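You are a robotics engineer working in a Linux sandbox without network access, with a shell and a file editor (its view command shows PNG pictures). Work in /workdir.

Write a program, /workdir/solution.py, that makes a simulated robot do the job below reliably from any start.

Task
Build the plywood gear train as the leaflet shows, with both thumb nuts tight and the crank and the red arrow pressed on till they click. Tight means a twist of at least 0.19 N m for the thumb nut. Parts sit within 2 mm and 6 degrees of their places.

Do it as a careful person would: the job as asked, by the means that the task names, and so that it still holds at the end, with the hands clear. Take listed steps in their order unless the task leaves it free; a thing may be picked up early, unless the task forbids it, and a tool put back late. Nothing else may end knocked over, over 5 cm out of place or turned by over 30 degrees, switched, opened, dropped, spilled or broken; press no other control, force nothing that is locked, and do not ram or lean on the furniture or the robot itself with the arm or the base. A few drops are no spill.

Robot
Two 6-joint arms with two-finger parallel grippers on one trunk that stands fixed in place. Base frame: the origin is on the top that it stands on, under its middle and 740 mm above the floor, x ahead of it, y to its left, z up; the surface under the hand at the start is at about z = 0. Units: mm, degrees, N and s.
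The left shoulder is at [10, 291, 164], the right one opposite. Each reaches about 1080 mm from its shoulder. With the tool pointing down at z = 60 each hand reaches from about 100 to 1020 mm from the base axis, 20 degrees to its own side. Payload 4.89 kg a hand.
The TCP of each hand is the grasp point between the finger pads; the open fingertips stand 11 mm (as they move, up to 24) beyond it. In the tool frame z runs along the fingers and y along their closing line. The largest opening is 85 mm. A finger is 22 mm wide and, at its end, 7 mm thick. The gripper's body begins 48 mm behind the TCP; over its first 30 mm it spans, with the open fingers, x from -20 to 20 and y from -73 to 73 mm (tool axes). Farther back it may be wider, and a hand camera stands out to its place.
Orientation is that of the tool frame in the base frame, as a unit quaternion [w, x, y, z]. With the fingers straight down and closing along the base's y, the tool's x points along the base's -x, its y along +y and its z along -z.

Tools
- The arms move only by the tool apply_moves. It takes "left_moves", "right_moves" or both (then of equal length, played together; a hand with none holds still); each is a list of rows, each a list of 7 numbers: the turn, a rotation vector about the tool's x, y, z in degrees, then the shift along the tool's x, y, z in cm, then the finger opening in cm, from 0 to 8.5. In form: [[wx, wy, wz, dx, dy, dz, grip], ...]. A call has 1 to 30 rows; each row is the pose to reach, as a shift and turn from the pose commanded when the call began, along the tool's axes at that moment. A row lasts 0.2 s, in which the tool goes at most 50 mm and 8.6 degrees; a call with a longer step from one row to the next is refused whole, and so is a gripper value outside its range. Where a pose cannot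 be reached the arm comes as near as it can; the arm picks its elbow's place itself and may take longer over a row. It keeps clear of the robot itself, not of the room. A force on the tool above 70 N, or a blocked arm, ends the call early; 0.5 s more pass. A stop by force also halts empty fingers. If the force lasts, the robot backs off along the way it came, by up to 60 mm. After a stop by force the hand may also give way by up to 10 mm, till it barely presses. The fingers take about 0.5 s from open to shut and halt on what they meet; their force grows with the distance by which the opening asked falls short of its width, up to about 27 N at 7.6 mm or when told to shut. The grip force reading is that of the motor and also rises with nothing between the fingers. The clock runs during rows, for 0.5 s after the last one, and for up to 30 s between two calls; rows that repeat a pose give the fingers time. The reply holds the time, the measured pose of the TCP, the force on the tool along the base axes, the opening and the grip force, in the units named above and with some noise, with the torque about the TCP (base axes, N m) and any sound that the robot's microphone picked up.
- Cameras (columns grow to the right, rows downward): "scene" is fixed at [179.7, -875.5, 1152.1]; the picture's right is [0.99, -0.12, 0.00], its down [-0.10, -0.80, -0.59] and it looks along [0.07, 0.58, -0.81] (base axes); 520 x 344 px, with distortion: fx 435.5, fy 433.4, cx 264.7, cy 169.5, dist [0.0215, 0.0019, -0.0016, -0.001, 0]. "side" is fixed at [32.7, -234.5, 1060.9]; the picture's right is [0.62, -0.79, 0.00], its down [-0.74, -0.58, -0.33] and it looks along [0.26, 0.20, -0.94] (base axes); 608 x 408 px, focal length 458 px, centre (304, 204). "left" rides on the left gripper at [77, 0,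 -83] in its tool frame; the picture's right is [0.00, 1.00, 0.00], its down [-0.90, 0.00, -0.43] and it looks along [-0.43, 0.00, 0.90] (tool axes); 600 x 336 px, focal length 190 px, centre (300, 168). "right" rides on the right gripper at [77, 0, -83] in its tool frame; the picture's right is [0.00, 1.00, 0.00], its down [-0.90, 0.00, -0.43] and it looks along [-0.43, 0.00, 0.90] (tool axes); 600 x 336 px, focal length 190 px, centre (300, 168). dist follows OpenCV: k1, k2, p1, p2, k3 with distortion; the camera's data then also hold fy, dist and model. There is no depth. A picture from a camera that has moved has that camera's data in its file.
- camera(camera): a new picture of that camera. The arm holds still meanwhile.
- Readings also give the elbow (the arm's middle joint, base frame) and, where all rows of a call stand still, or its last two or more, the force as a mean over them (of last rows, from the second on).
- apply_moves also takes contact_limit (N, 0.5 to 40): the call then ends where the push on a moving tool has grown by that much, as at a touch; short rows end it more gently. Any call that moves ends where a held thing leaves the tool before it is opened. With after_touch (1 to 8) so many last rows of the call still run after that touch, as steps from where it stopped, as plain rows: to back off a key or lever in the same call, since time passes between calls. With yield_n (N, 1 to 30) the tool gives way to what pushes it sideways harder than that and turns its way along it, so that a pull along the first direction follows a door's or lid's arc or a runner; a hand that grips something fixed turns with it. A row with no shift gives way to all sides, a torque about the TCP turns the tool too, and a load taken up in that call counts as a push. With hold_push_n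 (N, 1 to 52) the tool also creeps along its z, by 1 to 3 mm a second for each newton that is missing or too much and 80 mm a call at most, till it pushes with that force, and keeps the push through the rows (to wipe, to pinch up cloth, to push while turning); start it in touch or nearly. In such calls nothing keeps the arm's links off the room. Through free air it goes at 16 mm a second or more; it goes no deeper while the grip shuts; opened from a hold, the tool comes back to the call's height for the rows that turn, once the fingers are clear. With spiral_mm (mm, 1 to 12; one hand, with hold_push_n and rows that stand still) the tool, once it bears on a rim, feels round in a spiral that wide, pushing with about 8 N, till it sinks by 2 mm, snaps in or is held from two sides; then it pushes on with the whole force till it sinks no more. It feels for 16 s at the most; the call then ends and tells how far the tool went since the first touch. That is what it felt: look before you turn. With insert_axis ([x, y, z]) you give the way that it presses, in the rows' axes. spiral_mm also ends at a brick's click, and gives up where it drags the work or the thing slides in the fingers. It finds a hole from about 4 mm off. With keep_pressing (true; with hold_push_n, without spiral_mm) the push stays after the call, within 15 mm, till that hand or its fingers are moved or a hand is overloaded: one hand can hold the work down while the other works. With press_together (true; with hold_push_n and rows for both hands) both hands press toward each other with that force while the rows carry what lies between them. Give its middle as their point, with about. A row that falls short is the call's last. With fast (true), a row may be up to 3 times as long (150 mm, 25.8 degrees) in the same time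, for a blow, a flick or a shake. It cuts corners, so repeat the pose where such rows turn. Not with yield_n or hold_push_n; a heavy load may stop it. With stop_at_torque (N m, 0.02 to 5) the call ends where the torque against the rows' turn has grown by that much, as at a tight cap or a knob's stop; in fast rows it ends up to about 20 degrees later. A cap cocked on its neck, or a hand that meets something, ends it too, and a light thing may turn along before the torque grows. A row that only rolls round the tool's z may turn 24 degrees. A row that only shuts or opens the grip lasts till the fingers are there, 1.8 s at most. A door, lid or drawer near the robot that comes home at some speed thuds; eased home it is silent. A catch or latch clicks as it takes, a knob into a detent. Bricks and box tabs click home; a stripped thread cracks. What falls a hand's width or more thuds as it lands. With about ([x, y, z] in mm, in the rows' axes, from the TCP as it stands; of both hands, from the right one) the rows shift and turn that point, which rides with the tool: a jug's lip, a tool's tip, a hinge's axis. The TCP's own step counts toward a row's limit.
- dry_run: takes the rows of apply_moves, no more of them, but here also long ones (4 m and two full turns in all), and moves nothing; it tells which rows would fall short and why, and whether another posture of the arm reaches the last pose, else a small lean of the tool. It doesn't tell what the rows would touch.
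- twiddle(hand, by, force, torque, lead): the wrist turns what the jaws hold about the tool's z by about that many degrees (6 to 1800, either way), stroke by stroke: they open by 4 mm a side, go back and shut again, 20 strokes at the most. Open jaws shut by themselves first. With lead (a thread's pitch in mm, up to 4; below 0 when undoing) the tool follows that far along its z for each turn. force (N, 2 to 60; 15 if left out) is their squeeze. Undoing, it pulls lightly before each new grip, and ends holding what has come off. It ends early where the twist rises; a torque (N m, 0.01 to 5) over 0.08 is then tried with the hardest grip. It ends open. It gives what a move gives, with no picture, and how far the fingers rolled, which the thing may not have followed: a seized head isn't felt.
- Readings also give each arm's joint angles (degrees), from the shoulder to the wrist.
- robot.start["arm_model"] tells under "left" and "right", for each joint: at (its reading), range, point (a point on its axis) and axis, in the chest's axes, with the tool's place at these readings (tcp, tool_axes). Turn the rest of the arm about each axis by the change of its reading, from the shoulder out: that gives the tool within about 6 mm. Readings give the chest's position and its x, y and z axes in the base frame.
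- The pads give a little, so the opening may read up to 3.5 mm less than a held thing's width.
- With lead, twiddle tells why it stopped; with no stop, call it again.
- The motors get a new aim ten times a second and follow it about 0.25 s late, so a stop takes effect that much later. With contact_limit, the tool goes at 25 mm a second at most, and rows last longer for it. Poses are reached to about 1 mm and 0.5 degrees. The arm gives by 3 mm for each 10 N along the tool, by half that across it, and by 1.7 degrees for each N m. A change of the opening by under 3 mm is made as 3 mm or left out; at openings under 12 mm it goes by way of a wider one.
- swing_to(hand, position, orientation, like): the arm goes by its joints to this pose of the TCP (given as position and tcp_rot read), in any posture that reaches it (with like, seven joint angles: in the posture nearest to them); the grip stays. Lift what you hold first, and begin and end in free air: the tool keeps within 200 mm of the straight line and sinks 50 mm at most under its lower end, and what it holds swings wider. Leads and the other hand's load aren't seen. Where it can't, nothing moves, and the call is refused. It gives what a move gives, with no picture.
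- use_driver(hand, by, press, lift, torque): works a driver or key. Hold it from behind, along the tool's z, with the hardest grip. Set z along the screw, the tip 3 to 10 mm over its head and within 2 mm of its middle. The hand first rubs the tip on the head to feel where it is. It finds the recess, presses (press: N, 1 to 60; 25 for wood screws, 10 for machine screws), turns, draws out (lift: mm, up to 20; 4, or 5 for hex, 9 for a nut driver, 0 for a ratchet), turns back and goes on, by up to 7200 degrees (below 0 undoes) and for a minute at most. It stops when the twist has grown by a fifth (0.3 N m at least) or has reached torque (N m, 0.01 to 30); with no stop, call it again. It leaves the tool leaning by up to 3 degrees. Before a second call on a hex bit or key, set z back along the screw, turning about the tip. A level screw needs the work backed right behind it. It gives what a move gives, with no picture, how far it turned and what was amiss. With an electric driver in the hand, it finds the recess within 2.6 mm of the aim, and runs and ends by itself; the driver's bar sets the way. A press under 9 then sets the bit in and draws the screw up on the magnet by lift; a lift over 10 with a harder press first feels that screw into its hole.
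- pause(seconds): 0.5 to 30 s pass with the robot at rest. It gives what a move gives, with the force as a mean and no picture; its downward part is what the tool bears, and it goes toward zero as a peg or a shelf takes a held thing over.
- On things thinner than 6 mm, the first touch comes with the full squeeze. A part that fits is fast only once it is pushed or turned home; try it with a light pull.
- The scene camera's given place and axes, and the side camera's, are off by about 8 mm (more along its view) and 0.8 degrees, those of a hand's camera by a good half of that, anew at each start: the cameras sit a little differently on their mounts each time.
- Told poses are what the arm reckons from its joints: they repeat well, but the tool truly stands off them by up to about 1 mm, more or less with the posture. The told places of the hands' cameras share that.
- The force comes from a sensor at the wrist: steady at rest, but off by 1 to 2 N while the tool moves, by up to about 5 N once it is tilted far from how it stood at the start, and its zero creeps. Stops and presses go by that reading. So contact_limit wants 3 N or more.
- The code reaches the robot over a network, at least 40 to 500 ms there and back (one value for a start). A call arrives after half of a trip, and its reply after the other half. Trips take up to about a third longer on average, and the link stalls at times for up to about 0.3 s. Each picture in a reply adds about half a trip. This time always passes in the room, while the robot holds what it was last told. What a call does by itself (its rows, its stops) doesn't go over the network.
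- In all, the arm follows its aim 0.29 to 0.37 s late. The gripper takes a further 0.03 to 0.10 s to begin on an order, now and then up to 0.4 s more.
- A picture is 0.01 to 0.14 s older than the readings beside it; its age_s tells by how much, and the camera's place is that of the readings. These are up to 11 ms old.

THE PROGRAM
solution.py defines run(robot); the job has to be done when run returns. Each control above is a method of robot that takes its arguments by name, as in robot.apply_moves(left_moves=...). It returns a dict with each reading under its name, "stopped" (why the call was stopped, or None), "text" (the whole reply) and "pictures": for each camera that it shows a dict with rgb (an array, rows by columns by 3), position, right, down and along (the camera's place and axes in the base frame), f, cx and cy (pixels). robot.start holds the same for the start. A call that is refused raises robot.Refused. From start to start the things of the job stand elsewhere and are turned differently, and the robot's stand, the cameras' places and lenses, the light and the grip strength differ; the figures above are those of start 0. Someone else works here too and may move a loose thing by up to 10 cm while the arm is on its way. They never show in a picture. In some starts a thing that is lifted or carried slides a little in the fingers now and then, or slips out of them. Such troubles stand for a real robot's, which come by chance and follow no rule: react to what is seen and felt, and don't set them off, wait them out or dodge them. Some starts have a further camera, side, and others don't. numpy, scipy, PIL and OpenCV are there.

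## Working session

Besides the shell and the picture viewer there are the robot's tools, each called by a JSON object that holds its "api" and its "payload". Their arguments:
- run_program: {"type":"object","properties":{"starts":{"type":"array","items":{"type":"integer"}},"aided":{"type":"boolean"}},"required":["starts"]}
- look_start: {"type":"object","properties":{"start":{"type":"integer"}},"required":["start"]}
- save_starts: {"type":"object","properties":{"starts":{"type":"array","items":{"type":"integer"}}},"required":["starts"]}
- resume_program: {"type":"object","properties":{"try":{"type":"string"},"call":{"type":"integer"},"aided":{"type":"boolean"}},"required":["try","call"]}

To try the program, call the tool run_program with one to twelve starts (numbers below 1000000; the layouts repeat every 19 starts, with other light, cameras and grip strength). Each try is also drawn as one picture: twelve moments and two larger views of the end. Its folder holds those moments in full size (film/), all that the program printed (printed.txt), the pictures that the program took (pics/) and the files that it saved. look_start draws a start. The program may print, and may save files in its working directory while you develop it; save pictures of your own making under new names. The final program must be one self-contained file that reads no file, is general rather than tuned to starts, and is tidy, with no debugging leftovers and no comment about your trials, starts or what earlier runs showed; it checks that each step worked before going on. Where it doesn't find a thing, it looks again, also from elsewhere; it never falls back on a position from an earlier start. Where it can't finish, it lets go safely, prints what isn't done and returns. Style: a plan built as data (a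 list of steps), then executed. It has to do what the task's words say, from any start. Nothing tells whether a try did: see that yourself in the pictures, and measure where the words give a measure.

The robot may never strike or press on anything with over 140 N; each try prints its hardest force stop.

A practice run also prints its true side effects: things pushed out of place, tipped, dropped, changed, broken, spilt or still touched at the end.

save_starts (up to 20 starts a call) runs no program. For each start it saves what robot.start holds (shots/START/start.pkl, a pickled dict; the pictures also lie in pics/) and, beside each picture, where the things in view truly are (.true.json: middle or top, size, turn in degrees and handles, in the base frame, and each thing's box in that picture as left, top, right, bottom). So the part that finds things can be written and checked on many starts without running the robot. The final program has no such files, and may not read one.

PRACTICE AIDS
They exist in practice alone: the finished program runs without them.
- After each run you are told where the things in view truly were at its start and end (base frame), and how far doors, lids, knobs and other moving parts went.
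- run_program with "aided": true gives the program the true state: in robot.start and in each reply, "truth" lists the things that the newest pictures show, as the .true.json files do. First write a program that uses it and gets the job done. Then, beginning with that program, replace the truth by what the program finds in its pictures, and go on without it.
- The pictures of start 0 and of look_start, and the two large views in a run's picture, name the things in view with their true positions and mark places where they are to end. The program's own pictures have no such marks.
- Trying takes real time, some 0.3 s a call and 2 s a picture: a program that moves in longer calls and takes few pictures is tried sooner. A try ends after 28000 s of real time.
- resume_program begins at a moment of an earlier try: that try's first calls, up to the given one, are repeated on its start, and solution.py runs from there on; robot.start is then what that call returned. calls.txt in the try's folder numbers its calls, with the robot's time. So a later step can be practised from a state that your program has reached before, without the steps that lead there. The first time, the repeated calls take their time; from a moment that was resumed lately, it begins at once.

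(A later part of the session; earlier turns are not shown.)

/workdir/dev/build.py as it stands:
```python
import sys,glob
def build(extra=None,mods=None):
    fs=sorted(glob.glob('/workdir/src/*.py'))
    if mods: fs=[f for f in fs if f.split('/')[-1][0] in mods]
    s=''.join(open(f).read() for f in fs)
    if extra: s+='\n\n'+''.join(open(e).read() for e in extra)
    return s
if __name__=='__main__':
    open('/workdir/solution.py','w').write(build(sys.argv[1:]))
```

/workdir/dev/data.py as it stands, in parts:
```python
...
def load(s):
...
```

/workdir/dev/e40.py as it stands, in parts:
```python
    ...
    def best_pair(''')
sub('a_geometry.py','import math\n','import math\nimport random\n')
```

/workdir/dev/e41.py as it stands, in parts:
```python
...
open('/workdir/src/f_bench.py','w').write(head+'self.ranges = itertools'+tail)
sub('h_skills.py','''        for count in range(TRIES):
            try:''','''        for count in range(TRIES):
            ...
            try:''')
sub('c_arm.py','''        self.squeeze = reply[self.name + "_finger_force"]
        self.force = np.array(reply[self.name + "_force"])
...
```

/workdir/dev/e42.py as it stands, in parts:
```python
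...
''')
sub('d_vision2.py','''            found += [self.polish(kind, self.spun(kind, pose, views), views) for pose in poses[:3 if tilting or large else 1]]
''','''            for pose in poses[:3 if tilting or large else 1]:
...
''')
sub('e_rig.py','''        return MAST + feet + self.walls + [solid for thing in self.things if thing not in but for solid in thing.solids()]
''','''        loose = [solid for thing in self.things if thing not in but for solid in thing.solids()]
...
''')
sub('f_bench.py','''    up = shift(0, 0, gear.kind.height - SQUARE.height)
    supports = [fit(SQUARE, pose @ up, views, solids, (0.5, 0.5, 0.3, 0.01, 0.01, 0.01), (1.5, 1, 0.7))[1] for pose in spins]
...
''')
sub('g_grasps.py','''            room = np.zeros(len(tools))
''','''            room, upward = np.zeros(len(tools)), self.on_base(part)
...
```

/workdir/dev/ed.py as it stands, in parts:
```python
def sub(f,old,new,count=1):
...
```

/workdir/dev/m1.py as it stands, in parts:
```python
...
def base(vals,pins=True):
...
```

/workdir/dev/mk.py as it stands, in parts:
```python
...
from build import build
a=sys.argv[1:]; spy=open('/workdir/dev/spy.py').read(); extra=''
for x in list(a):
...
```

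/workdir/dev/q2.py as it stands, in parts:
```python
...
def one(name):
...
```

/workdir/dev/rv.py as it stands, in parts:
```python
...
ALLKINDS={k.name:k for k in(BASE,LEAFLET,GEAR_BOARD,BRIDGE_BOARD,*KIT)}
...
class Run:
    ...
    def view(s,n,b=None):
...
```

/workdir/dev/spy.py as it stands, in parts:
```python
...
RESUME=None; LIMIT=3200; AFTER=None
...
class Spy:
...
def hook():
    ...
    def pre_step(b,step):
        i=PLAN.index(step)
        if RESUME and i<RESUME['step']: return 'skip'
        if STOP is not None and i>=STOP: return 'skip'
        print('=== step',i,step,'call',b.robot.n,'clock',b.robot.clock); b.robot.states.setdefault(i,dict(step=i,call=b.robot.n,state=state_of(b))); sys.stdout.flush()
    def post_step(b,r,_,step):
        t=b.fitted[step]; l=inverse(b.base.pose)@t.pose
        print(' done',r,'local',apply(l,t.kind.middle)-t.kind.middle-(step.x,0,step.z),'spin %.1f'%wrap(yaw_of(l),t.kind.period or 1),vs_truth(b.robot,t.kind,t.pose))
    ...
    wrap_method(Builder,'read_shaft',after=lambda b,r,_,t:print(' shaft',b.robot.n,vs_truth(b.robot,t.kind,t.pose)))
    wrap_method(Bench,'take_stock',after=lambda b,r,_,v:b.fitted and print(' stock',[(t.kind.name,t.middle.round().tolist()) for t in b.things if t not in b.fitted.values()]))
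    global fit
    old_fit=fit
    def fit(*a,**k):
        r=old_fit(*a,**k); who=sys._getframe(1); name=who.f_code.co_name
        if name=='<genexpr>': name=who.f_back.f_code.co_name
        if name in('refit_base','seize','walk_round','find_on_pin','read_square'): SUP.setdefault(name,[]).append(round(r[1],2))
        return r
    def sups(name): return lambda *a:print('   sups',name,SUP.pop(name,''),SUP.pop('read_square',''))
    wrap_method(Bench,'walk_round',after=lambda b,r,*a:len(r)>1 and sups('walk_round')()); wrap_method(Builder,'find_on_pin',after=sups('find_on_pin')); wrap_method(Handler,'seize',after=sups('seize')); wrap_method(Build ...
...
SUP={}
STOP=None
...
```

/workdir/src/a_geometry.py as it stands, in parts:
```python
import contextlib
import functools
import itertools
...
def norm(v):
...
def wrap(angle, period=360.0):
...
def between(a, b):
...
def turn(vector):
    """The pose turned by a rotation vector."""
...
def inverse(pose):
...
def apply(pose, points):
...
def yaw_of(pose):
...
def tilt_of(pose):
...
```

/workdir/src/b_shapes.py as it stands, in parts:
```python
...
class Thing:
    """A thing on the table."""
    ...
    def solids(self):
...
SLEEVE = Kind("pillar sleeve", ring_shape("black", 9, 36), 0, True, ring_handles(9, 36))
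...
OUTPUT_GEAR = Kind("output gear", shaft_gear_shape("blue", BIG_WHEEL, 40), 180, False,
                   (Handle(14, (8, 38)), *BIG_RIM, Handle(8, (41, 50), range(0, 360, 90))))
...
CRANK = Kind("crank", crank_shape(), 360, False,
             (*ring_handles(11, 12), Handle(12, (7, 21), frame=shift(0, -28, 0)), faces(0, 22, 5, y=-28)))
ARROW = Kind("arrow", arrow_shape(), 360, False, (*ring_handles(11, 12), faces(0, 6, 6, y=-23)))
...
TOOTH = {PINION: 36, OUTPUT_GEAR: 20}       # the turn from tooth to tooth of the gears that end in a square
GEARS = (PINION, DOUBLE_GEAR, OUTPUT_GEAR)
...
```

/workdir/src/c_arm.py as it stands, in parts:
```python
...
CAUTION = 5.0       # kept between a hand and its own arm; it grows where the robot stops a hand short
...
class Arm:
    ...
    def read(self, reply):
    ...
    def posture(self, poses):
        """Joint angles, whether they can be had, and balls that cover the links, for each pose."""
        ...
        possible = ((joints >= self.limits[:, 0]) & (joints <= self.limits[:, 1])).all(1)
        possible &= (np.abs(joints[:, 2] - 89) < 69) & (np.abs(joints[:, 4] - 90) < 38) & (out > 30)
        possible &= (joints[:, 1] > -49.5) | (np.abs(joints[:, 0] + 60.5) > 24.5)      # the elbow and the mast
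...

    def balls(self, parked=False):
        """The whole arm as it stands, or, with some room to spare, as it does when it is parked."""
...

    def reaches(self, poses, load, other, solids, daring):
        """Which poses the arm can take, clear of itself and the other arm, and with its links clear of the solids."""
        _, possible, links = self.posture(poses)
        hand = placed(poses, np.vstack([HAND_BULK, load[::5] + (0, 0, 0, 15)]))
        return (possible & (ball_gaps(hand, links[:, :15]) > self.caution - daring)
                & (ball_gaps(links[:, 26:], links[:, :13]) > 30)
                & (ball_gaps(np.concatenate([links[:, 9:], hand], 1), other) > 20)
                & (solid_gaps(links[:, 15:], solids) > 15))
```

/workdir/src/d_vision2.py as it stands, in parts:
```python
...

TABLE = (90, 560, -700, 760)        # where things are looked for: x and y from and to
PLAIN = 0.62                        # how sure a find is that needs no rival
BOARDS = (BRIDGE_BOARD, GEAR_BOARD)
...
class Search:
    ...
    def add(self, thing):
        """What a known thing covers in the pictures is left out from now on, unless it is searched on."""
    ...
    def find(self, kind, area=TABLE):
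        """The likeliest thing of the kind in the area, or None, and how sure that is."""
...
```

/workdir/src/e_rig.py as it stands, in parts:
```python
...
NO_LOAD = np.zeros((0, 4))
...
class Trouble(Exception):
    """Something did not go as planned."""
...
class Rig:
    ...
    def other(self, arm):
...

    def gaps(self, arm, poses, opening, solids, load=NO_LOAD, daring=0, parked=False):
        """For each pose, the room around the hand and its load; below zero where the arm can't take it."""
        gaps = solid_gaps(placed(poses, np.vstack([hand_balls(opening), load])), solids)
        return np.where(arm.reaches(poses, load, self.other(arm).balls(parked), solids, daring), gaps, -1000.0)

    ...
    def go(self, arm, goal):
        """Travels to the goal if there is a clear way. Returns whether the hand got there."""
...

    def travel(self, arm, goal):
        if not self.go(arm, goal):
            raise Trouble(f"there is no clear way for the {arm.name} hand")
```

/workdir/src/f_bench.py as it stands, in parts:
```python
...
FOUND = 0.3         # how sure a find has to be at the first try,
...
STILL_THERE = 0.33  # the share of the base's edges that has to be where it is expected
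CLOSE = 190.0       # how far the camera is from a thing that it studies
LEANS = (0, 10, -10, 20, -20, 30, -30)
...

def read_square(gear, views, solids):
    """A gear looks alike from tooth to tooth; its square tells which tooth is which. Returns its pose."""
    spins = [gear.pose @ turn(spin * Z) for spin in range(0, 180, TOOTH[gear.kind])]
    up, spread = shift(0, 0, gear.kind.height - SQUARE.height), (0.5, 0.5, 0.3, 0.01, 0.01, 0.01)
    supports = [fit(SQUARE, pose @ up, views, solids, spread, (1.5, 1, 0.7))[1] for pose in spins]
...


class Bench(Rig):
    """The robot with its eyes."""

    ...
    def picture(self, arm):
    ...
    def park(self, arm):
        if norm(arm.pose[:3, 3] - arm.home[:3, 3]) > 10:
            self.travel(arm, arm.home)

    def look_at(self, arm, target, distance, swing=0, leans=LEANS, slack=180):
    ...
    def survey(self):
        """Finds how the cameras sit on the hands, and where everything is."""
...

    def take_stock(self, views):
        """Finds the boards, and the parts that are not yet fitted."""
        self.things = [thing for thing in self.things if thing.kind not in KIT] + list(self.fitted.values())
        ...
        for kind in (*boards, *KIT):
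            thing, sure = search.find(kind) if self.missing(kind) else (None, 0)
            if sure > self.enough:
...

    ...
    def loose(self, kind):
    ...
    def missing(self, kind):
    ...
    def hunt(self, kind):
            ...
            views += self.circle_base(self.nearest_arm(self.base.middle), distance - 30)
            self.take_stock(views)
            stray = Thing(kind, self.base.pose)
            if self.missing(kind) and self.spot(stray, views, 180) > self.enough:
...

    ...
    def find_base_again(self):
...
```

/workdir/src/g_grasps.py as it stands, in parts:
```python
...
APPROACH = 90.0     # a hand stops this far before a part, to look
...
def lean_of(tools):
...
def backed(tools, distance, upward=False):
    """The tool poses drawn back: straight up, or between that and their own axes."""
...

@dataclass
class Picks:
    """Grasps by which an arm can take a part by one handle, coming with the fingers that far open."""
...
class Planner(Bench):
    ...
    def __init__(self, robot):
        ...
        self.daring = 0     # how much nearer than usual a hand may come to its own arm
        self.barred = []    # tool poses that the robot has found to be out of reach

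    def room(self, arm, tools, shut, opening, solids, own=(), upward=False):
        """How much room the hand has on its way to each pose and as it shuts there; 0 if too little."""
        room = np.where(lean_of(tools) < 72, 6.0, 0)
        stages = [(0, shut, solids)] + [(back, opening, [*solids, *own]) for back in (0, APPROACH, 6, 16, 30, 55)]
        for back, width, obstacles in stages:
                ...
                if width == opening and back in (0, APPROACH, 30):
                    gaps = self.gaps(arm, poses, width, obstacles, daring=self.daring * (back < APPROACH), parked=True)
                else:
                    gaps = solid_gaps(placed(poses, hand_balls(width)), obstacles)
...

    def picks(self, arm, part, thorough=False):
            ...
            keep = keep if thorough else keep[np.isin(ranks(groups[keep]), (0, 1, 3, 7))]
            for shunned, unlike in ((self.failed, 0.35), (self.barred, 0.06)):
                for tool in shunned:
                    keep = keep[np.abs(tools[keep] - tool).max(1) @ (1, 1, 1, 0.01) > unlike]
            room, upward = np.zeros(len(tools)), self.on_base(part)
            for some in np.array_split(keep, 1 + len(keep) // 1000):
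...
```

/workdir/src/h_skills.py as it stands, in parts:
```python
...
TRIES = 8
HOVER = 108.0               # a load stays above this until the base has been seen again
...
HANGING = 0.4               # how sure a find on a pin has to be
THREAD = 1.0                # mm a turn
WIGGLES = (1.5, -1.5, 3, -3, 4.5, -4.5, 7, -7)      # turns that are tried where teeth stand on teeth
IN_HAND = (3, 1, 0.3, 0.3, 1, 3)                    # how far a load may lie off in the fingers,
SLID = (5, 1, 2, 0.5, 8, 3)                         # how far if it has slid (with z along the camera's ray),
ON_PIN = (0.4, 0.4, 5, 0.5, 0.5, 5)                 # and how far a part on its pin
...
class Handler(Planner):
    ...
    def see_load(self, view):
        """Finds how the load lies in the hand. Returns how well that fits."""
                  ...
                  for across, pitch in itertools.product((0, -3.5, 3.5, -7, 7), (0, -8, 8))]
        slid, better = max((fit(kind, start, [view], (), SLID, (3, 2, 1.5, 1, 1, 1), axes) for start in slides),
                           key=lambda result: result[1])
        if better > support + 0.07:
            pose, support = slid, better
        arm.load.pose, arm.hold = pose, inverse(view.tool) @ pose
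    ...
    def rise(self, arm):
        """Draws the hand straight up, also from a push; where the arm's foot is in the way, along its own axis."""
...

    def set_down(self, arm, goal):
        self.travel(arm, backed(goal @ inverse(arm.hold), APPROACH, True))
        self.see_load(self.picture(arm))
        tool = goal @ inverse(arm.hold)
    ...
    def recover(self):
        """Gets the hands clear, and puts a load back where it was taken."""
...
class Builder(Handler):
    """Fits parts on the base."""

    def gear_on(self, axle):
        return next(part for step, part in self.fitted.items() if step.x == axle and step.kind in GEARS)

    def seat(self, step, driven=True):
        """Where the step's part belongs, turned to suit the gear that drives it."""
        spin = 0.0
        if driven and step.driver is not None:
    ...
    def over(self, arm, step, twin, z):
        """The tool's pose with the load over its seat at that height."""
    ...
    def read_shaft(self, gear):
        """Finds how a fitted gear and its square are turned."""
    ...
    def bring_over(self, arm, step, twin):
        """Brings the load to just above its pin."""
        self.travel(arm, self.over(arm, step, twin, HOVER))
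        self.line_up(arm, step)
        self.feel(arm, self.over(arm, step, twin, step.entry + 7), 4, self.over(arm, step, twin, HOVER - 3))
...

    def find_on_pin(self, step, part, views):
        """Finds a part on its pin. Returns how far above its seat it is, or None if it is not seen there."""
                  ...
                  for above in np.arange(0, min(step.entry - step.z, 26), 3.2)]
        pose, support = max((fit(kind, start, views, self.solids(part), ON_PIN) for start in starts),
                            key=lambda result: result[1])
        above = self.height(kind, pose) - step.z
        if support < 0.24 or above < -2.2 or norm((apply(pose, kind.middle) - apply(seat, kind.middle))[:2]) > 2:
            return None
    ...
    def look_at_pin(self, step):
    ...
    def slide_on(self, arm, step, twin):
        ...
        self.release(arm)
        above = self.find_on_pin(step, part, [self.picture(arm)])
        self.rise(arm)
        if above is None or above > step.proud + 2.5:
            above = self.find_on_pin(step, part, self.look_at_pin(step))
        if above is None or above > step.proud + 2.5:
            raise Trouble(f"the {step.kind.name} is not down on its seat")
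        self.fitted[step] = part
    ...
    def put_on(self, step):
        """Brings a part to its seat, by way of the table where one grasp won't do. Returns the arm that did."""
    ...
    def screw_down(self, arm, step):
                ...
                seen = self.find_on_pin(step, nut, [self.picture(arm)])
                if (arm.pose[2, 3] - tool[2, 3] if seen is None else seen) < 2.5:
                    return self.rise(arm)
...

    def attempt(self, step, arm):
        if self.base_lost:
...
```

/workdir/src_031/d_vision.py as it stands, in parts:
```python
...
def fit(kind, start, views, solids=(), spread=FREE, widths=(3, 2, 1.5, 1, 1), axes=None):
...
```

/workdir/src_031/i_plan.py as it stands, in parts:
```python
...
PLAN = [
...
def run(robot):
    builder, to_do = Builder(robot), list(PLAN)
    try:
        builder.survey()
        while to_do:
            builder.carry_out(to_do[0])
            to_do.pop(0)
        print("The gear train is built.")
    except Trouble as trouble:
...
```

```bash
cd /workdir/dev; export OMP_NUM_THREADS=1 OPENBLAS_NUM_THREADS=1; cp -r ../src ../src_031b
cat > /tmp/e1.py <<'E'
exec(open('/workdir/dev/ed.py').read())
sub('f_bench.py','''def read_square(gear, views, solids):
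    """A gear looks alike from tooth to tooth; its square tells which tooth is which. Returns its pose."""
    spins = [gear.pose @ turn(spin * Z) for spin in range(0, 180, TOOTH[gear.kind])]
''','''def read_square(gear, views, solids, reach=90):
    """A gear looks alike from tooth to tooth; its square tells which tooth is which. Returns its pose,
    turned by that much at the most."""
    teeth = reach // TOOTH[gear.kind]
    spins = [gear.pose @ turn(tooth * TOOTH[gear.kind] * Z) for tooth in range(-teeth, teeth + 1)]
''')
sub('f_bench.py','''class Bench(Rig):
''','''def best_fit(kind, starts, views, solids, *options):
    """The best fit from the starts. Where that is poor, the part may have turned about its axis."""
    def best(spins):
        fits = (fit(kind, start @ turn(spin * Z), views, solids, *options) for spin in spins for start in starts)
        return max(fits, key=lambda result: result[1])

    pose, support = best([0])
    if support < GOOD_FIT and kind in (*GEARS, ARROW, CRANK):
        spun, better = best([-5, 5, -10, 10, -15, 15, -20, 20])
        if better > support + MARGIN:
            return read_square(Thing(kind, spun), views, solids, 36) if kind in TOOTH else spun, better
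    return pose, support


class Bench(Rig):
''')
sub('f_bench.py','''CLOSE = 190.0 ''','''GOOD_FIT = 0.38     # the share of a part's edges that fit where its pose is beyond doubt,
MARGIN = 0.07       # and how many more have to fit for another pose than the one expected
CLOSE = 190.0 ''')
sub('h_skills.py','''        slid, better = max((fit(kind, start, [view], (), SLID, (3, 2, 1.5, 1, 1, 1), axes) for start in slides),
                           key=lambda result: result[1])
        if better > support + 0.07:
''','''        slid, better = best_fit(kind, slides, [view], (), SLID, (3, 2, 1.5, 1, 1, 1), axes)
        if better > support + MARGIN:
''')
sub('h_skills.py','''        pose, support = max((fit(kind, start, views, self.solids(part), ON_PIN) for start in starts),
                            key=lambda result: result[1])
''','''        pose, support = best_fit(kind, starts, views, self.solids(part), ON_PIN)
''')
E
python /tmp/e1.py
cat > x5.py <<'E'
exec(open('/workdir/dev/rv.py').read())
np.set_printoptions(precision=1,suppress=True,linewidth=200)
new_best=best_fit
def old_best(kind,starts,views,solids,*o): return max((fit(kind,s,views,solids,*o) for s in starts),key=lambda r:r[1])
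tot=0; ch=0
for d in sorted(glob.glob('/workdir/runs/02[4-9]_*')+glob.glob('/workdir/runs/03*')):
    if not os.path.exists(d+'/spy.pkl'): continue
    try: r=Run(os.path.basename(d))
    except Exception as e: continue
    for n,m in r.meta.items():
        if m['tag'][-1] not in('line_up','set_down') or not m['truth'] or n not in r.files: continue
        st=m['state']; a=st['arms'][m['cam']=='right']
        if a['load'] is None or ALLKINDS[st['things'][a['load']][0]] not in(*GEARS,ARROW,CRANK): continue
        res=[]
        for best_fit in(old_best,new_best):
            v=r.view(n); kind=v.arm.load.kind; t0=time.time(); s=v.b.see_load(v); p=v.arm.load.pose
            T=[t for t in v.truth if t['name']==kind.name]
            if not T: break
            t=min(T,key=lambda t:norm(t['centre']-apply(p,kind.middle)))
            res.append((s,apply(p,kind.middle)-t['centre'],wrap(yaw_of(p)-t['yaw'],kind.period),tilt_of(p),t['tilt'],time.time()-t0))
        if len(res)<2: continue
        tot+=1
        if res[0][0]!=res[1][0] or res[1][0]<0.3 or (abs(res[1][2])>4 and res[1][4]<10):
            ch+=res[0][0]!=res[1][0]
            print(r.name,n,kind.name,m['tag'][-1],*['| %.2f %s yaw %.0f tilt %.0f/%.0f %.1fs'%x for x in (res if res[0][0]!=res[1][0] else res[1:])])
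print(tot,ch)
E
time python x5.py
```

```text
027_start101 145 drive pinion set_down | 0.35 [ 0.4 -0.5 -0.6] yaw -8 tilt 30/30 0.1s | 0.46 [ 0.5 -0.4 -0.5] yaw 1 tilt 30/30 0.7s
027_start105 176 double gear line_up | 0.48 [0.6 0.5 0.4] yaw -40 tilt 0/0 0.1s
027_start105 179 double gear line_up | 0.48 [ 0.5  0.3 -0.5] yaw -40 tilt 0/0 0.1s
027_start106 200 double gear line_up | 0.46 [-0.5  0.1  0.3] yaw -40 tilt 0/0 0.1s
027_start106 203 double gear line_up | 0.47 [-0.6  0.7 -0.6] yaw -40 tilt 0/0 0.1s
027_start111 189 double gear set_down | 0.23 [ 0.7 -0.3  0.4] yaw 4 tilt 2/6 0.1s | 0.71 [ 0.5 -0.7  0.2] yaw -0 tilt 6/6 0.8s
028_start124 292 drive pinion set_down | 0.55 [ 0.2 -0.4  0.6] yaw -4 tilt 12/1 0.1s
028_start124 342 double gear line_up | 0.14 [ 0.1 -0.7  0.2] yaw -7 tilt 1/3 0.1s | 0.54 [ 0.4 -0.2 -0.2] yaw 1 tilt 4/3 0.9s
030_start132 222 double gear set_down | 0.24 [ 0.3 -3.2  1.8] yaw 66 tilt 75/68 0.1s | 0.38 [ 0.1  2.  -1.7] yaw -62 tilt 74/68 0.4s
030_start135 279 output gear set_down | 0.26 [ 0.5 -0.6  0.3] yaw 3 tilt 1/0 0.1s | 0.50 [-0.2  0.1  0.3] yaw 0 tilt 1/0 0.9s
030_start137 226 double gear line_up | 0.51 [0.1 0.  0.2] yaw -40 tilt 0/0 0.1s
030_start137 229 double gear line_up | 0.50 [-0.1  0.7  0.5] yaw -40 tilt 0/0 0.1s
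030_start145 813 crank line_up | 0.25 [ 0.5 -0.3 -0.7] yaw -0 tilt 0/0 0.8s
030_start145 816 crank line_up | 0.26 [-0.1 -0.5 -1.2] yaw -1 tilt 0/1 0.8s
030_start149 254 double gear set_down | 0.22 [-0.1 -0.3 -1. ] yaw -40 tilt 68/62 0.4s
030_start149 894 crank set_down | 0.29 [-1.9 -0.2 -1.1] yaw 4 tilt 162/159 0.1s | 0.42 [-1.3  0.  -0.1] yaw 1 tilt 160/159 0.7s
031_start201 429 arrow set_down | 0.45 [ 1.8 -0.8  0.1] yaw -10 tilt 1/2 0.1s
031_start202 150 drive pinion line_up | 0.20 [ 0.6 -0.4 -0.1] yaw 17 tilt 1/0 0.1s | 0.49 [ 1.2 -0.   0.1] yaw -2 tilt 0/0 0.8s
031_start202 217 double gear set_down | 0.27 [-0.8 -1.4 -0.4] yaw -2 tilt 12/6 0.1s | 0.59 [-0.  -0.4  0.1] yaw 0 tilt 6/6 1.0s
031_start203 244 output gear line_up | 0.21 [-0.2 -2.7 -2.5] yaw -10 tilt 2/0 0.1s | 0.48 [-0.2  0.8 -0.5] yaw 0 tilt 1/0 1.0s
031_start203 247 output gear line_up | 0.21 [-0.4 -3.2 -2.3] yaw -9 tilt 0/2 0.1s | 0.51 [-0.4  0.2  0. ] yaw 1 tilt 1/2 1.0s
524 10
real	2m13.709s
user	2m12.276s
sys	0m0.376s
```

```bash
cd /workdir/dev; export OMP_NUM_THREADS=1 OPENBLAS_NUM_THREADS=1
cat > /tmp/e2.py <<'E'
exec(open('/workdir/dev/ed.py').read())
# wrist margin
sub('c_arm.py','''(np.abs(joints[:, 4] - 90) < 38) & (out > 30)''','''(np.abs(joints[:, 4] - 90) < 40) & (out > 30)''')
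sub('c_arm.py','''    def reaches(self, poses, load, other, solids, daring):
        """Which poses the arm can take, clear of itself and the other arm, and with its links clear of the solids."""
        _, possible, links = self.posture(poses)
''','''    def reaches(self, poses, load, other, solids, daring, planning):
        """Which poses the arm can take, clear of itself and the other arm, and with its links clear of the solids.
        A plan leaves the wrist some play, and takes the other arm to be parked."""
        joints, possible, links = self.posture(poses)
        possible &= np.abs(joints[:, 4] - 90) < (38 if planning else 40)
''')
sub('c_arm.py','''(np.abs(joints[:, 2] - 89) < 69) & (np.abs(joints[:, 4] - 90) < 40) & (out > 30)''','''(np.abs(joints[:, 2] - 89) < 69) & (out > 30)''')
sub('c_arm.py','''hand], 1), other) > 20)''','''hand], 1), other.balls(planning)) > 20)''')
sub('e_rig.py','''daring=0, parked=False):''','''daring=0, planning=False):''')
sub('e_rig.py','''arm.reaches(poses, load, self.other(arm).balls(parked), solids, daring)''','''arm.reaches(poses, load, self.other(arm), solids, daring, planning)''')
sub('g_grasps.py','''                    gaps = self.gaps(arm, poses, width, obstacles, daring=self.daring * (back < APPROACH), parked=True)
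''','''                    gaps = self.gaps(arm, poses, width, obstacles, NO_LOAD, self.daring * (back < APPROACH), True)
''')
# barred goals
sub('g_grasps.py','''@dataclass
class Picks:''','''def unlike(tools, others, least):
    """Which tool poses differ from each of the others by that much; a radian counts as much as 100 mm."""
    apart = np.abs(tools[:, None] - np.reshape(others, (-1, 4, 4))).max(2) @ (1, 1, 1, 0.01)
    return (apart > least).all(1)


@dataclass
class Picks:''')
sub('g_grasps.py','''        room = np.where(lean_of(tools) < 72, 6.0, 0)
''','''        room = np.where((lean_of(tools) < 72) & unlike(tools, self.barred, 0.06), 6.0, 0)
''')
sub('g_grasps.py','''            for shunned, unlike in ((self.failed, 0.35), (self.barred, 0.06)):
                for tool in shunned:
                    keep = keep[np.abs(tools[keep] - tool).max(1) @ (1, 1, 1, 0.01) > unlike]
''','''            keep = keep[unlike(tools[keep], self.failed, 0.35)]
''')
sub('g_grasps.py','''# tool poses that the robot has found to be out of reach''','''# tool poses that a hand has not been able to get to''')
sub('h_skills.py','''    def set_down(self, arm, goal):
        self.travel(arm, backed(goal @ inverse(arm.hold), APPROACH, True))
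''','''    def carry(self, arm, tool, above):
        """Brings the load to that far above a pose of the tool."""
        if not self.go(arm, backed(tool, above, True)):
            self.barred.append(tool)
            raise Trouble(f"there is no clear way for the {arm.load.kind.name}")

    def set_down(self, arm, goal):
        self.carry(arm, goal @ inverse(arm.hold), APPROACH)
''')
sub('h_skills.py','''        self.travel(arm, self.over(arm, step, twin, HOVER))
''','''        self.carry(arm, self.over(arm, step, twin, step.z), HOVER - step.z)
''')
sub('e_rig.py','''

    def travel(self, arm, goal):
        if not self.go(arm, goal):
            raise Trouble(f"there is no clear way for the {arm.name} hand")''','')
sub('f_bench.py','''        if norm(arm.pose[:3, 3] - arm.home[:3, 3]) > 10:
            self.travel(arm, arm.home)
''','''        if norm(arm.pose[:3, 3] - arm.home[:3, 3]) > 10 and not self.go(arm, arm.home):
            raise Trouble(f"there is no clear way back for the {arm.name} hand")
''')
# wider search
sub('d_vision2.py','''TABLE = (90, 560, -700, 760)        # where things are looked for: x and y from and to
''','''TABLE = (90, 560, -700, 760)        # where things are looked for: x and y from and to,
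WIDER = (30, 720, -760, 800)        # and where one may have rolled
''')
sub('f_bench.py','''    def take_stock(self, views):
        """Finds the boards, and the parts that are not yet fitted."""''','''    def take_stock(self, views, area=TABLE):
        """Finds the boards, and in the area the parts that are not yet fitted."""''')
sub('f_bench.py','''search.find(kind) if self.missing(kind)''','''search.find(kind, area) if self.missing(kind)''')
sub('f_bench.py','''            self.take_stock(views)
            stray''','''            self.take_stock(views, WIDER)
            stray''')
# verification
sub('h_skills.py','''WIGGLES = (1.5, -1.5, 3, -3, 4.5, -4.5, 7, -7)      # turns''','''WIGGLES = (1.5, -1.5, 3, -3, 4.5, -4.5, 7, -7, 10)  # turns''')
sub('h_skills.py','''    def find_on_pin(self, step, part, views):''','''    def find_on_pin(self, step, part, views, least=FAIR_FIT):''')
sub('h_skills.py','''if support < 0.24 or''','''if support < least or''')
sub('h_skills.py','''        above = self.find_on_pin(step, part, [self.picture(arm)])
        self.rise(arm)
        if above is None or above > step.proud + 2.5:
            above = self.find_on_pin(step, part, self.look_at_pin(step))
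        if above is None or above > step.proud + 2.5:
''','''        above = self.find_on_pin(step, part, [self.picture(arm)], GOOD_FIT if step.kind in GEARS else FAIR_FIT)
        self.rise(arm)
        if above is None or above > step.proud + DOWN:
            above = self.find_on_pin(step, part, self.look_at_pin(step))
        if above is None or above > step.proud + DOWN:
''')
sub('h_skills.py','''if seen is None else seen) < 2.5:''','''if seen is None else seen) < DOWN:''')
sub('h_skills.py','''THREAD = 1.0 ''','''DOWN = 2.5                  # a part that is seen higher above its seat is not down
THREAD = 1.0 ''')
sub('f_bench.py','''GOOD_FIT = 0.38     # the share of a part's edges that fit where its pose is beyond doubt,
''','''FAIR_FIT = 0.24     # the share of a part's edges that has to fit for it to be seen,
GOOD_FIT = 0.38     # the share that leaves no doubt of its pose,
''')
sub('h_skills.py','''    """Fits parts on the base."""

''','''    """Fits parts on the base."""

    def __init__(self, robot):
        super().__init__(robot)
        self.done = set()
        self.tries = collections.Counter()

''')
between('h_skills.py','    def attempt(self, step, arm):',None,'''    def find_fault(self, step):
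        """A part may not go on because an earlier one stands too high. Looks at those that can still be lifted;
        the step of such a one counts as not done again. Returns whether there is one."""
        if step in self.fitted or any(map(self.on_base, self.loose(step.kind))):
            return False
        for earlier in reversed(list(self.fitted)):
            if earlier.fasten:
                break
            above = self.find_on_pin(earlier, self.fitted[earlier], self.look_at_pin(earlier))
            if above is not None and above > DOWN:
                print(f"{earlier}: it stands too high")
                del self.fitted[earlier]
                self.done.remove(earlier)
                return True
            if earlier.kind is not SLEEVE:
                break
        return False

    def attempt(self, step, count):
        """Has a try at the step, after that many earlier ones."""
        self.enough, arm = FOUND * 0.9 ** max(0, count - 1), self.arms[count % 2]
        if self.base_lost:
            self.find_base_again()
        if count in (2, 5) and self.find_fault(step):
            return
        if step not in self.fitted:
            if step.fasten is Builder.press_home:
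                self.read_shaft(self.gear_on(step.driver))
            arm = self.put_on(step)
        if step.fasten:
            step.fasten(self, arm, step)
        self.done.add(step)

    def carry_out(self, step):
        """Works on a step of the plan till it is done, or till an earlier one turns out not to be."""
        self.failed, self.barred = [], []
        for arm in self.arms:
            arm.caution = CAUTION
        for count in range(self.tries[step], TRIES):
            self.tries[step] += 1
            try:
                return self.attempt(step, count)
            except Trouble as trouble:
                print(f"{step}: {trouble}")
                self.recover()
        raise Trouble(f"{step} went wrong {TRIES} times")
''')
sub('i_plan.py','''    builder, to_do = Builder(robot), list(PLAN)
    try:
        builder.survey()
        while to_do:
            builder.carry_out(to_do[0])
            to_do.pop(0)
''','''    builder, to_do = Builder(robot), PLAN
    try:
        builder.survey()
        while to_do:
            builder.carry_out(to_do[0])
            to_do = [step for step in PLAN if step not in builder.done]
''')
sub('a_geometry.py','import contextlib\n','import collections\nimport contextlib\n')
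sub('dev/spy.py','''        if RESUME and i<RESUME['step']: return 'skip'
        if STOP is not None and i>=STOP: return 'skip'
''','''        if (RESUME and i<RESUME['step'] and not b.tries) or (STOP is not None and i>=STOP): b.done.add(step); return 'skip'
''')
sub('dev/spy.py','''        t=b.fitted[step]; l=''','''        if step not in b.done: return
        t=b.fitted[step]; l=''')
sub('dev/spy.py','''        if name=='<genexpr>': name=who.f_back.f_code.co_name
''','''        while name in('<genexpr>','best','best_fit'): who=who.f_back; name=who.f_code.co_name
''')
sub('dev/spy.py','''lambda b,r,_,step,t,v:print(' onpin\'''','''lambda b,r,_,step,t,*a:print(' onpin\'''')
sub('dev/spy.py','''lambda b,r,_,v:b.fitted and''','''lambda b,r,_,*a:b.fitted and''')
sub('dev/spy.py','''    def sups(name): return lambda *a:print('   sups',name,SUP.pop(name,''),''','''    def sups(name): return lambda *a:print('   sups',name,(lambda l:l if len(l)<12 else l[:6]+['max',max(l)])(SUP.pop(name,'')),''')
E
python /tmp/e2.py; grep -n "travel(\|parked\|\.reaches(\|posture(" ../src/*.py *.py | cut -c1-170; cat mk.py; head -22 ../src/a_geometry.py
cat > x6.py <<'E'
exec(open('/workdir/dev/rv.py').read())
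np.set_printoptions(precision=1,suppress=True,linewidth=200)
r=Run('031_start203'); v=r.view(254); b=v.b; step=PLAN[5]; part=b.loose(OUTPUT_GEAR)[0]
print(b.find_on_pin(step,part,[v],GOOD_FIT),part.middle,yaw_of(part.pose),tilt_of(part.pose),[t for t in v.truth if t['name']=='output gear'])
print(b.find_on_pin(step,part,[v]),part.middle,yaw_of(part.pose),tilt_of(part.pose))
E
python x6.py
```

```text
../src/c_arm.py:132:    def posture(self, poses):
../src/c_arm.py:162:    def balls(self, parked=False):
../src/c_arm.py:163:        """The whole arm as it stands, or, with some room to spare, as it does when it is parked."""
../src/c_arm.py:164:        pose = (self.home if parked else self.pose)[None]
../src/c_arm.py:165:        balls = np.concatenate([self.posture(pose)[2], placed(pose, hand_balls(self.opening)[::-1][:27])], 1)
../src/c_arm.py:166:        return balls + (0, 0, 0, 12 * parked)
../src/c_arm.py:170:        A plan leaves the wrist some play, and takes the other arm to be parked."""
../src/c_arm.py:171:        joints, possible, links = self.posture(poses)
../src/e_rig.py:134:        return np.where(arm.reaches(poses, load, self.other(arm), solids, daring, planning), gaps, -1000.0)
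d1.py:8:    ok=arm.reaches(goal[None],40,far,[])[0]; r='ok' if 'every row' in text else 'body' if 'body' in text else 'joint'
d1.py:10:    if ok and r!='ok': print(round(g1),round(g2),np.round(arm.posture(goal[None])[0][0]),text[30:130])
d1.py:21:        if arm.reaches(g[None],40,far,[])[0] and best is None: best=(lean,dl)
e3.py:48:        self.travel(arm, self.over(arm, step, twin, HOVER))
e5.py:56:sub('c_arm.py','''        """The whole arm as it stands, or as it does when it is parked."""
e5.py:57:        pose = (self.home if parked else self.pose)[None]
e5.py:58:        return np.concatenate([self.posture(pose)[2], placed(pose, hand_balls(self.opening)[::-1][:27])], 1)
e5.py:59:''','''        """The whole arm as it stands, or, with some room to spare, as it does when it is parked."""
e5.py:60:        pose = (self.home if parked else self.pose)[None]
e5.py:61:        balls = np.concatenate([self.posture(pose)[2], placed(pose, hand_balls(self.opening)[::-1][:27])], 1)
e5.py:62:        return balls + (0, 0, 0, 12 * parked)
k1.py:8:    j,ok,b=a.posture(T[None]); print(s['cam'],(j[0]-np.delete(s['joints'],2)).round(1),ok,np.abs(a.poses_at(a.wrist_coordinates(T[None]))[0]-T).max().round(5),b.s
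k1.py:18:            T=pointing_down((60+R,420,25),az+cs,-lean if cs==0 else lean); n+=a.reaches(T[None],34,other,[])[0]
k2.py:16:J,ok,L=a.posture(P)
k2.py:18:    co=a.wrist_coordinates(poses); sw,ahead,across=a._plane(co[:,:3]); J=a.posture(poses)[0]; lift=np.radians(J[:,1:2]); sl=np.radians(co[:,3:4])
k3.py:18:        J,pos,L=a.posture(P); H=placed(P,HAND_BULK); G=np.linalg.norm(H[:,:,None,:3]-L[:,None,:15,:3],axis=3)-H[:,:,None,3]-L[:,None,:15,3]
k4.py:4:P=np.array([b[1] for b in B]); OP=np.array([b[2] for b in B]); J,pos,L=a.posture(P); H=placed(P,HAND_BULK); G=np.linalg.norm(H[:,:,None,:3]-L[:,None,:15,:3],axis=
k4.py:6:Q=np.array([b[1] for b in OK if b[0]=='foot']); JQ,_,LQ=a.posture(Q); print('ok elbow',np.percentile(JQ[:,2],[0,25,50,75,100]),'gap',np.percentile(ball_gaps(place
k4.py:9:    if 'joint 6' in t and np.random.rand()<.08: print(kind,a.posture(PP)[0][:,4:].ravel(),t[28:150])
k4.py:11:        j,_,l=a.posture(PP); print(PP[-1,:3,3],j[0],j[1],ball_gaps(placed(PP,HAND_BULK),l[:,:15]),ball_gaps(l[:,26:],l[:,:13]),t[28:130])
t1.py:21:        rig.travel(arm,pointing_down((330,300*arm.side,340),180+60*arm.side)); shot(arm,'high2')
t1.py:32:        j,possible,links=arm.posture(goal[None])
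t2.py:50:        rig.travel(rig.other(arm),homes[rig.other(arm).name])
u4.py:17:print(arm.pose.round(1),goal.round(2),arm.wrist_coordinates(np.array([arm.pose,goal])).round(),arm.posture(np.array([arm.pose,goal]))[0].round())
u4.py:20:    g=b.gaps(arm,way,arm.opening,so); _,pos,links=arm.posture(way); hand=placed(way,HAND_BULK); k=g.argmin()
u6.py:4:print(arm.pose.round(1),goal.round(2),arm.wrist_coordinates(np.array([arm.pose,goal])).round(),arm.posture(np.array([arm.pose,goal]))[0].round())
u6.py:7:    g=b.gaps(arm,way,arm.opening,so); J,pos,links=arm.posture(way); hand=placed(way,HAND_BULK); k=g.argmin()
u6.py:12:    P=backed(T,z)[None]; J,pos,links=arm.posture(P); hand=placed(P,HAND_BULK)[0]; L=links[0]
u7.py:10:P=np.array([c[0] for c in C]); J,pos,L=arm.posture(P); g=ball_gaps(placed(P,HAND_BULK),L[:,:15])
u9.py:7:    T=part.pose@m.grasp; J,pos,L=arm.posture(T[None]); g=ball_gaps(placed(T[None],HAND_BULK),L[:,:15])
v1.py:16:        J,pos,L=arm.posture(T)
x3.py:4:    poses=pose[None]; j,possible,links=arm.posture(poses); hand=placed(poses,np.vstack([HAND_BULK,load[::5]+(0,0,0,15)]))
x_drop.py:10:        if off: self.travel(arm,shift(off*toward(a))@self.over(arm,step,twin,HOVER))
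x_dry.py:22:            P=np.array([backed(far,120),far,T]); _,poss,links=arm.posture(P); g=ball_gaps(placed(P,HAND_BULK),links[:,:15])
x_dry.py:29:            P=np.array([backed(T,90,True),T]); _,poss,links=arm.posture(P); g=ball_gaps(placed(P,HAND_BULK),links[:,:15]); w=ball_gaps(links[:,26:],links[:,:1
x_dry2.py:11:    P=np.array([c[0] for c in C]); g=ball_gaps(placed(P,HAND_BULK),arm.posture(P)[2][:,:15])
# mk.py [run_dir step] [stop=N] [extra.py]: builds a dev solution with the spy
import sys,pickle,base64,zlib
sys.path.insert(0,'/workdir/dev')
from build import build
a=sys.argv[1:]; spy=open('/workdir/dev/spy.py').read(); extra=''
for x in list(a):
    if x.startswith('stop='): spy=spy.replace('#STOP#','STOP='+x[5:]); a.remove(x)
    if x.endswith('.py'): extra+=open(x).read(); a.remove(x)
if a:
    st=pickle.load(open('/workdir/runs/%s/spy.pkl'%a[0],'rb'))['states'][int(a[1])]
    spy=spy.replace('#RESUME#','RESUME=pickle.loads(zlib.decompress(base64.b64decode(%r)))'%base64.b64encode(zlib.compress(pickle.dumps(st))))
    print('resume',a[0],'call',st['call'])
open('/workdir/solution.py','w').write(build()+'\n'+extra+'\n'+spy)
import collections
import contextlib
import functools
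import itertools
import math
import random
from dataclasses import dataclass, field

import cv2
import numpy as np
from scipy.spatial.transform import Rotation

# ----------------------------------------------------------------------------
# Geometry. Lengths are in mm, angles in degrees, poses are 4 x 4 matrices.
# ----------------------------------------------------------------------------

X, Y, Z = np.eye(3)


def unit(v):
    v = np.asarray(v, float)
    return v / (np.linalg.norm(v, axis=-1, keepdims=True) + 1e-12)
3.150743224203012 [319.8  31.5  68.2] -76.35825188659693 0.3987154000470548 [{'name': 'output gear', 'centre': [320.0, 30.0, 70.0], 'size': [59.0, 59.0, 51.0], 'yaw': 103.0, 'tilt': 3, 'foot_top_z': [42.0, 97.0]}]
3.14441023477265 [319.8  31.5  68.2] -76.3699706095223 0.40614832491393493
```

```bash
cd /workdir; export OMP_NUM_THREADS=1 OPENBLAS_NUM_THREADS=1; sed -i 's/self.travel(arm,shift/self.go(arm,shift/' dev/x_drop.py; python dev/mk.py 031_start203 6 stop=10; python -c "import solution"; (python dev/p2.py > /tmp/p2_after.txt 2>&1 &)
```

```text
resume 031_start203 call 255
```

{"api": "resume_program", "payload": {"try": "031_start203", "call": 255, "aided": true}}

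```text
start 203: the program ran to its end; ended at 1071 s after 245 calls; force stops 0; side effects: none; picture: runs/032_start203/film.png
truly, at the start (base frame, mm): gear train base middle [320.0, 95.0, 37.0], turned -90.0 degrees; drive pinion middle [438.0, 544.0, 34.0], turned -117.0 degrees; double gear middle [364.0, 400.0, 24.0], turned -77.0 degrees; double gear middle [351.0, 558.0, 8.0], turned 98.0 degrees; output gear middle [210.0, 215.0, 25.0], turned -138.0 degrees; short spacer middle [397.0, 297.0, 21.0], turned 27.0 degrees; tall spacer middle [275.0, 387.0, 25.0], turned -88.0 degrees; pillar sleeve middle [250.0, -189.0, 34.0], turned 131.0 degrees; pillar sleeve middle [309.0, -146.0, 34.0], turned -87.0 degrees; bridge plate middle [372.0, -194.0, 28.0], turned -87.0 degrees; thumb nut middle [283.0, -390.0, 6.0], turned -24.0 degrees; thumb nut middle [183.0, -160.0, 6.0], turned -156.0 degrees; crank middle [282.0, -236.0, 27.0], turned -57.0 degrees; arrow middle [414.0, -10.0, 6.0], turned -80.0 degrees; gear train leaflet middle [581.0, 140.0, 133.0], turned -89.0 degrees; gear parts board middle [320.0, 390.0, 8.0], turned -90.0 degrees
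truly, at the end (base frame, mm): gear train base middle [319.0, 95.0, 37.0], turned -90.0 degrees; drive pinion middle [319.0, 159.0, 56.0], turned -89.0 degrees; double gear middle [319.0, 117.0, 30.0], turned -89.0 degrees; double gear middle [320.0, 74.0, 39.0], turned 88.0 degrees; output gear middle [320.0, 31.0, 70.0], turned 102.0 degrees; short spacer middle [320.0, 74.0, 27.0], turned 2.0 degrees; tall spacer middle [320.0, 31.0, 31.0], turned -111.0 degrees; pillar sleeve middle [320.0, -17.0, 38.0], turned 55.0 degrees; pillar sleeve middle [319.0, 207.0, 38.0], turned -123.0 degrees; bridge plate middle [320.0, 95.0, 59.0], turned -90.0 degrees; thumb nut middle [283.0, -390.0, 6.0], turned -24.0 degrees; thumb nut middle [319.0, 207.0, 68.0], turned 127.0 degrees; crank middle [282.0, -235.0, 27.0], turned -57.0 degrees; arrow middle [414.0, -10.0, 6.0], turned -80.0 degrees; gear parts board middle [320.0, 390.0, 8.0], turned -90.0 degrees; bridge parts board middle [310.0, -198.0, 13.0], turned -87.0 degrees
['step 9 t'] ['#371 the fingers did not close on the thumb nut as they should', '#393 the fingers did not close on the thumb nut as they should', '#426 the fingers did not close on the thumb nut as they should'] ['The gear train is built.', 'END clock 1071.1 cpu 28 MB 280']
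```

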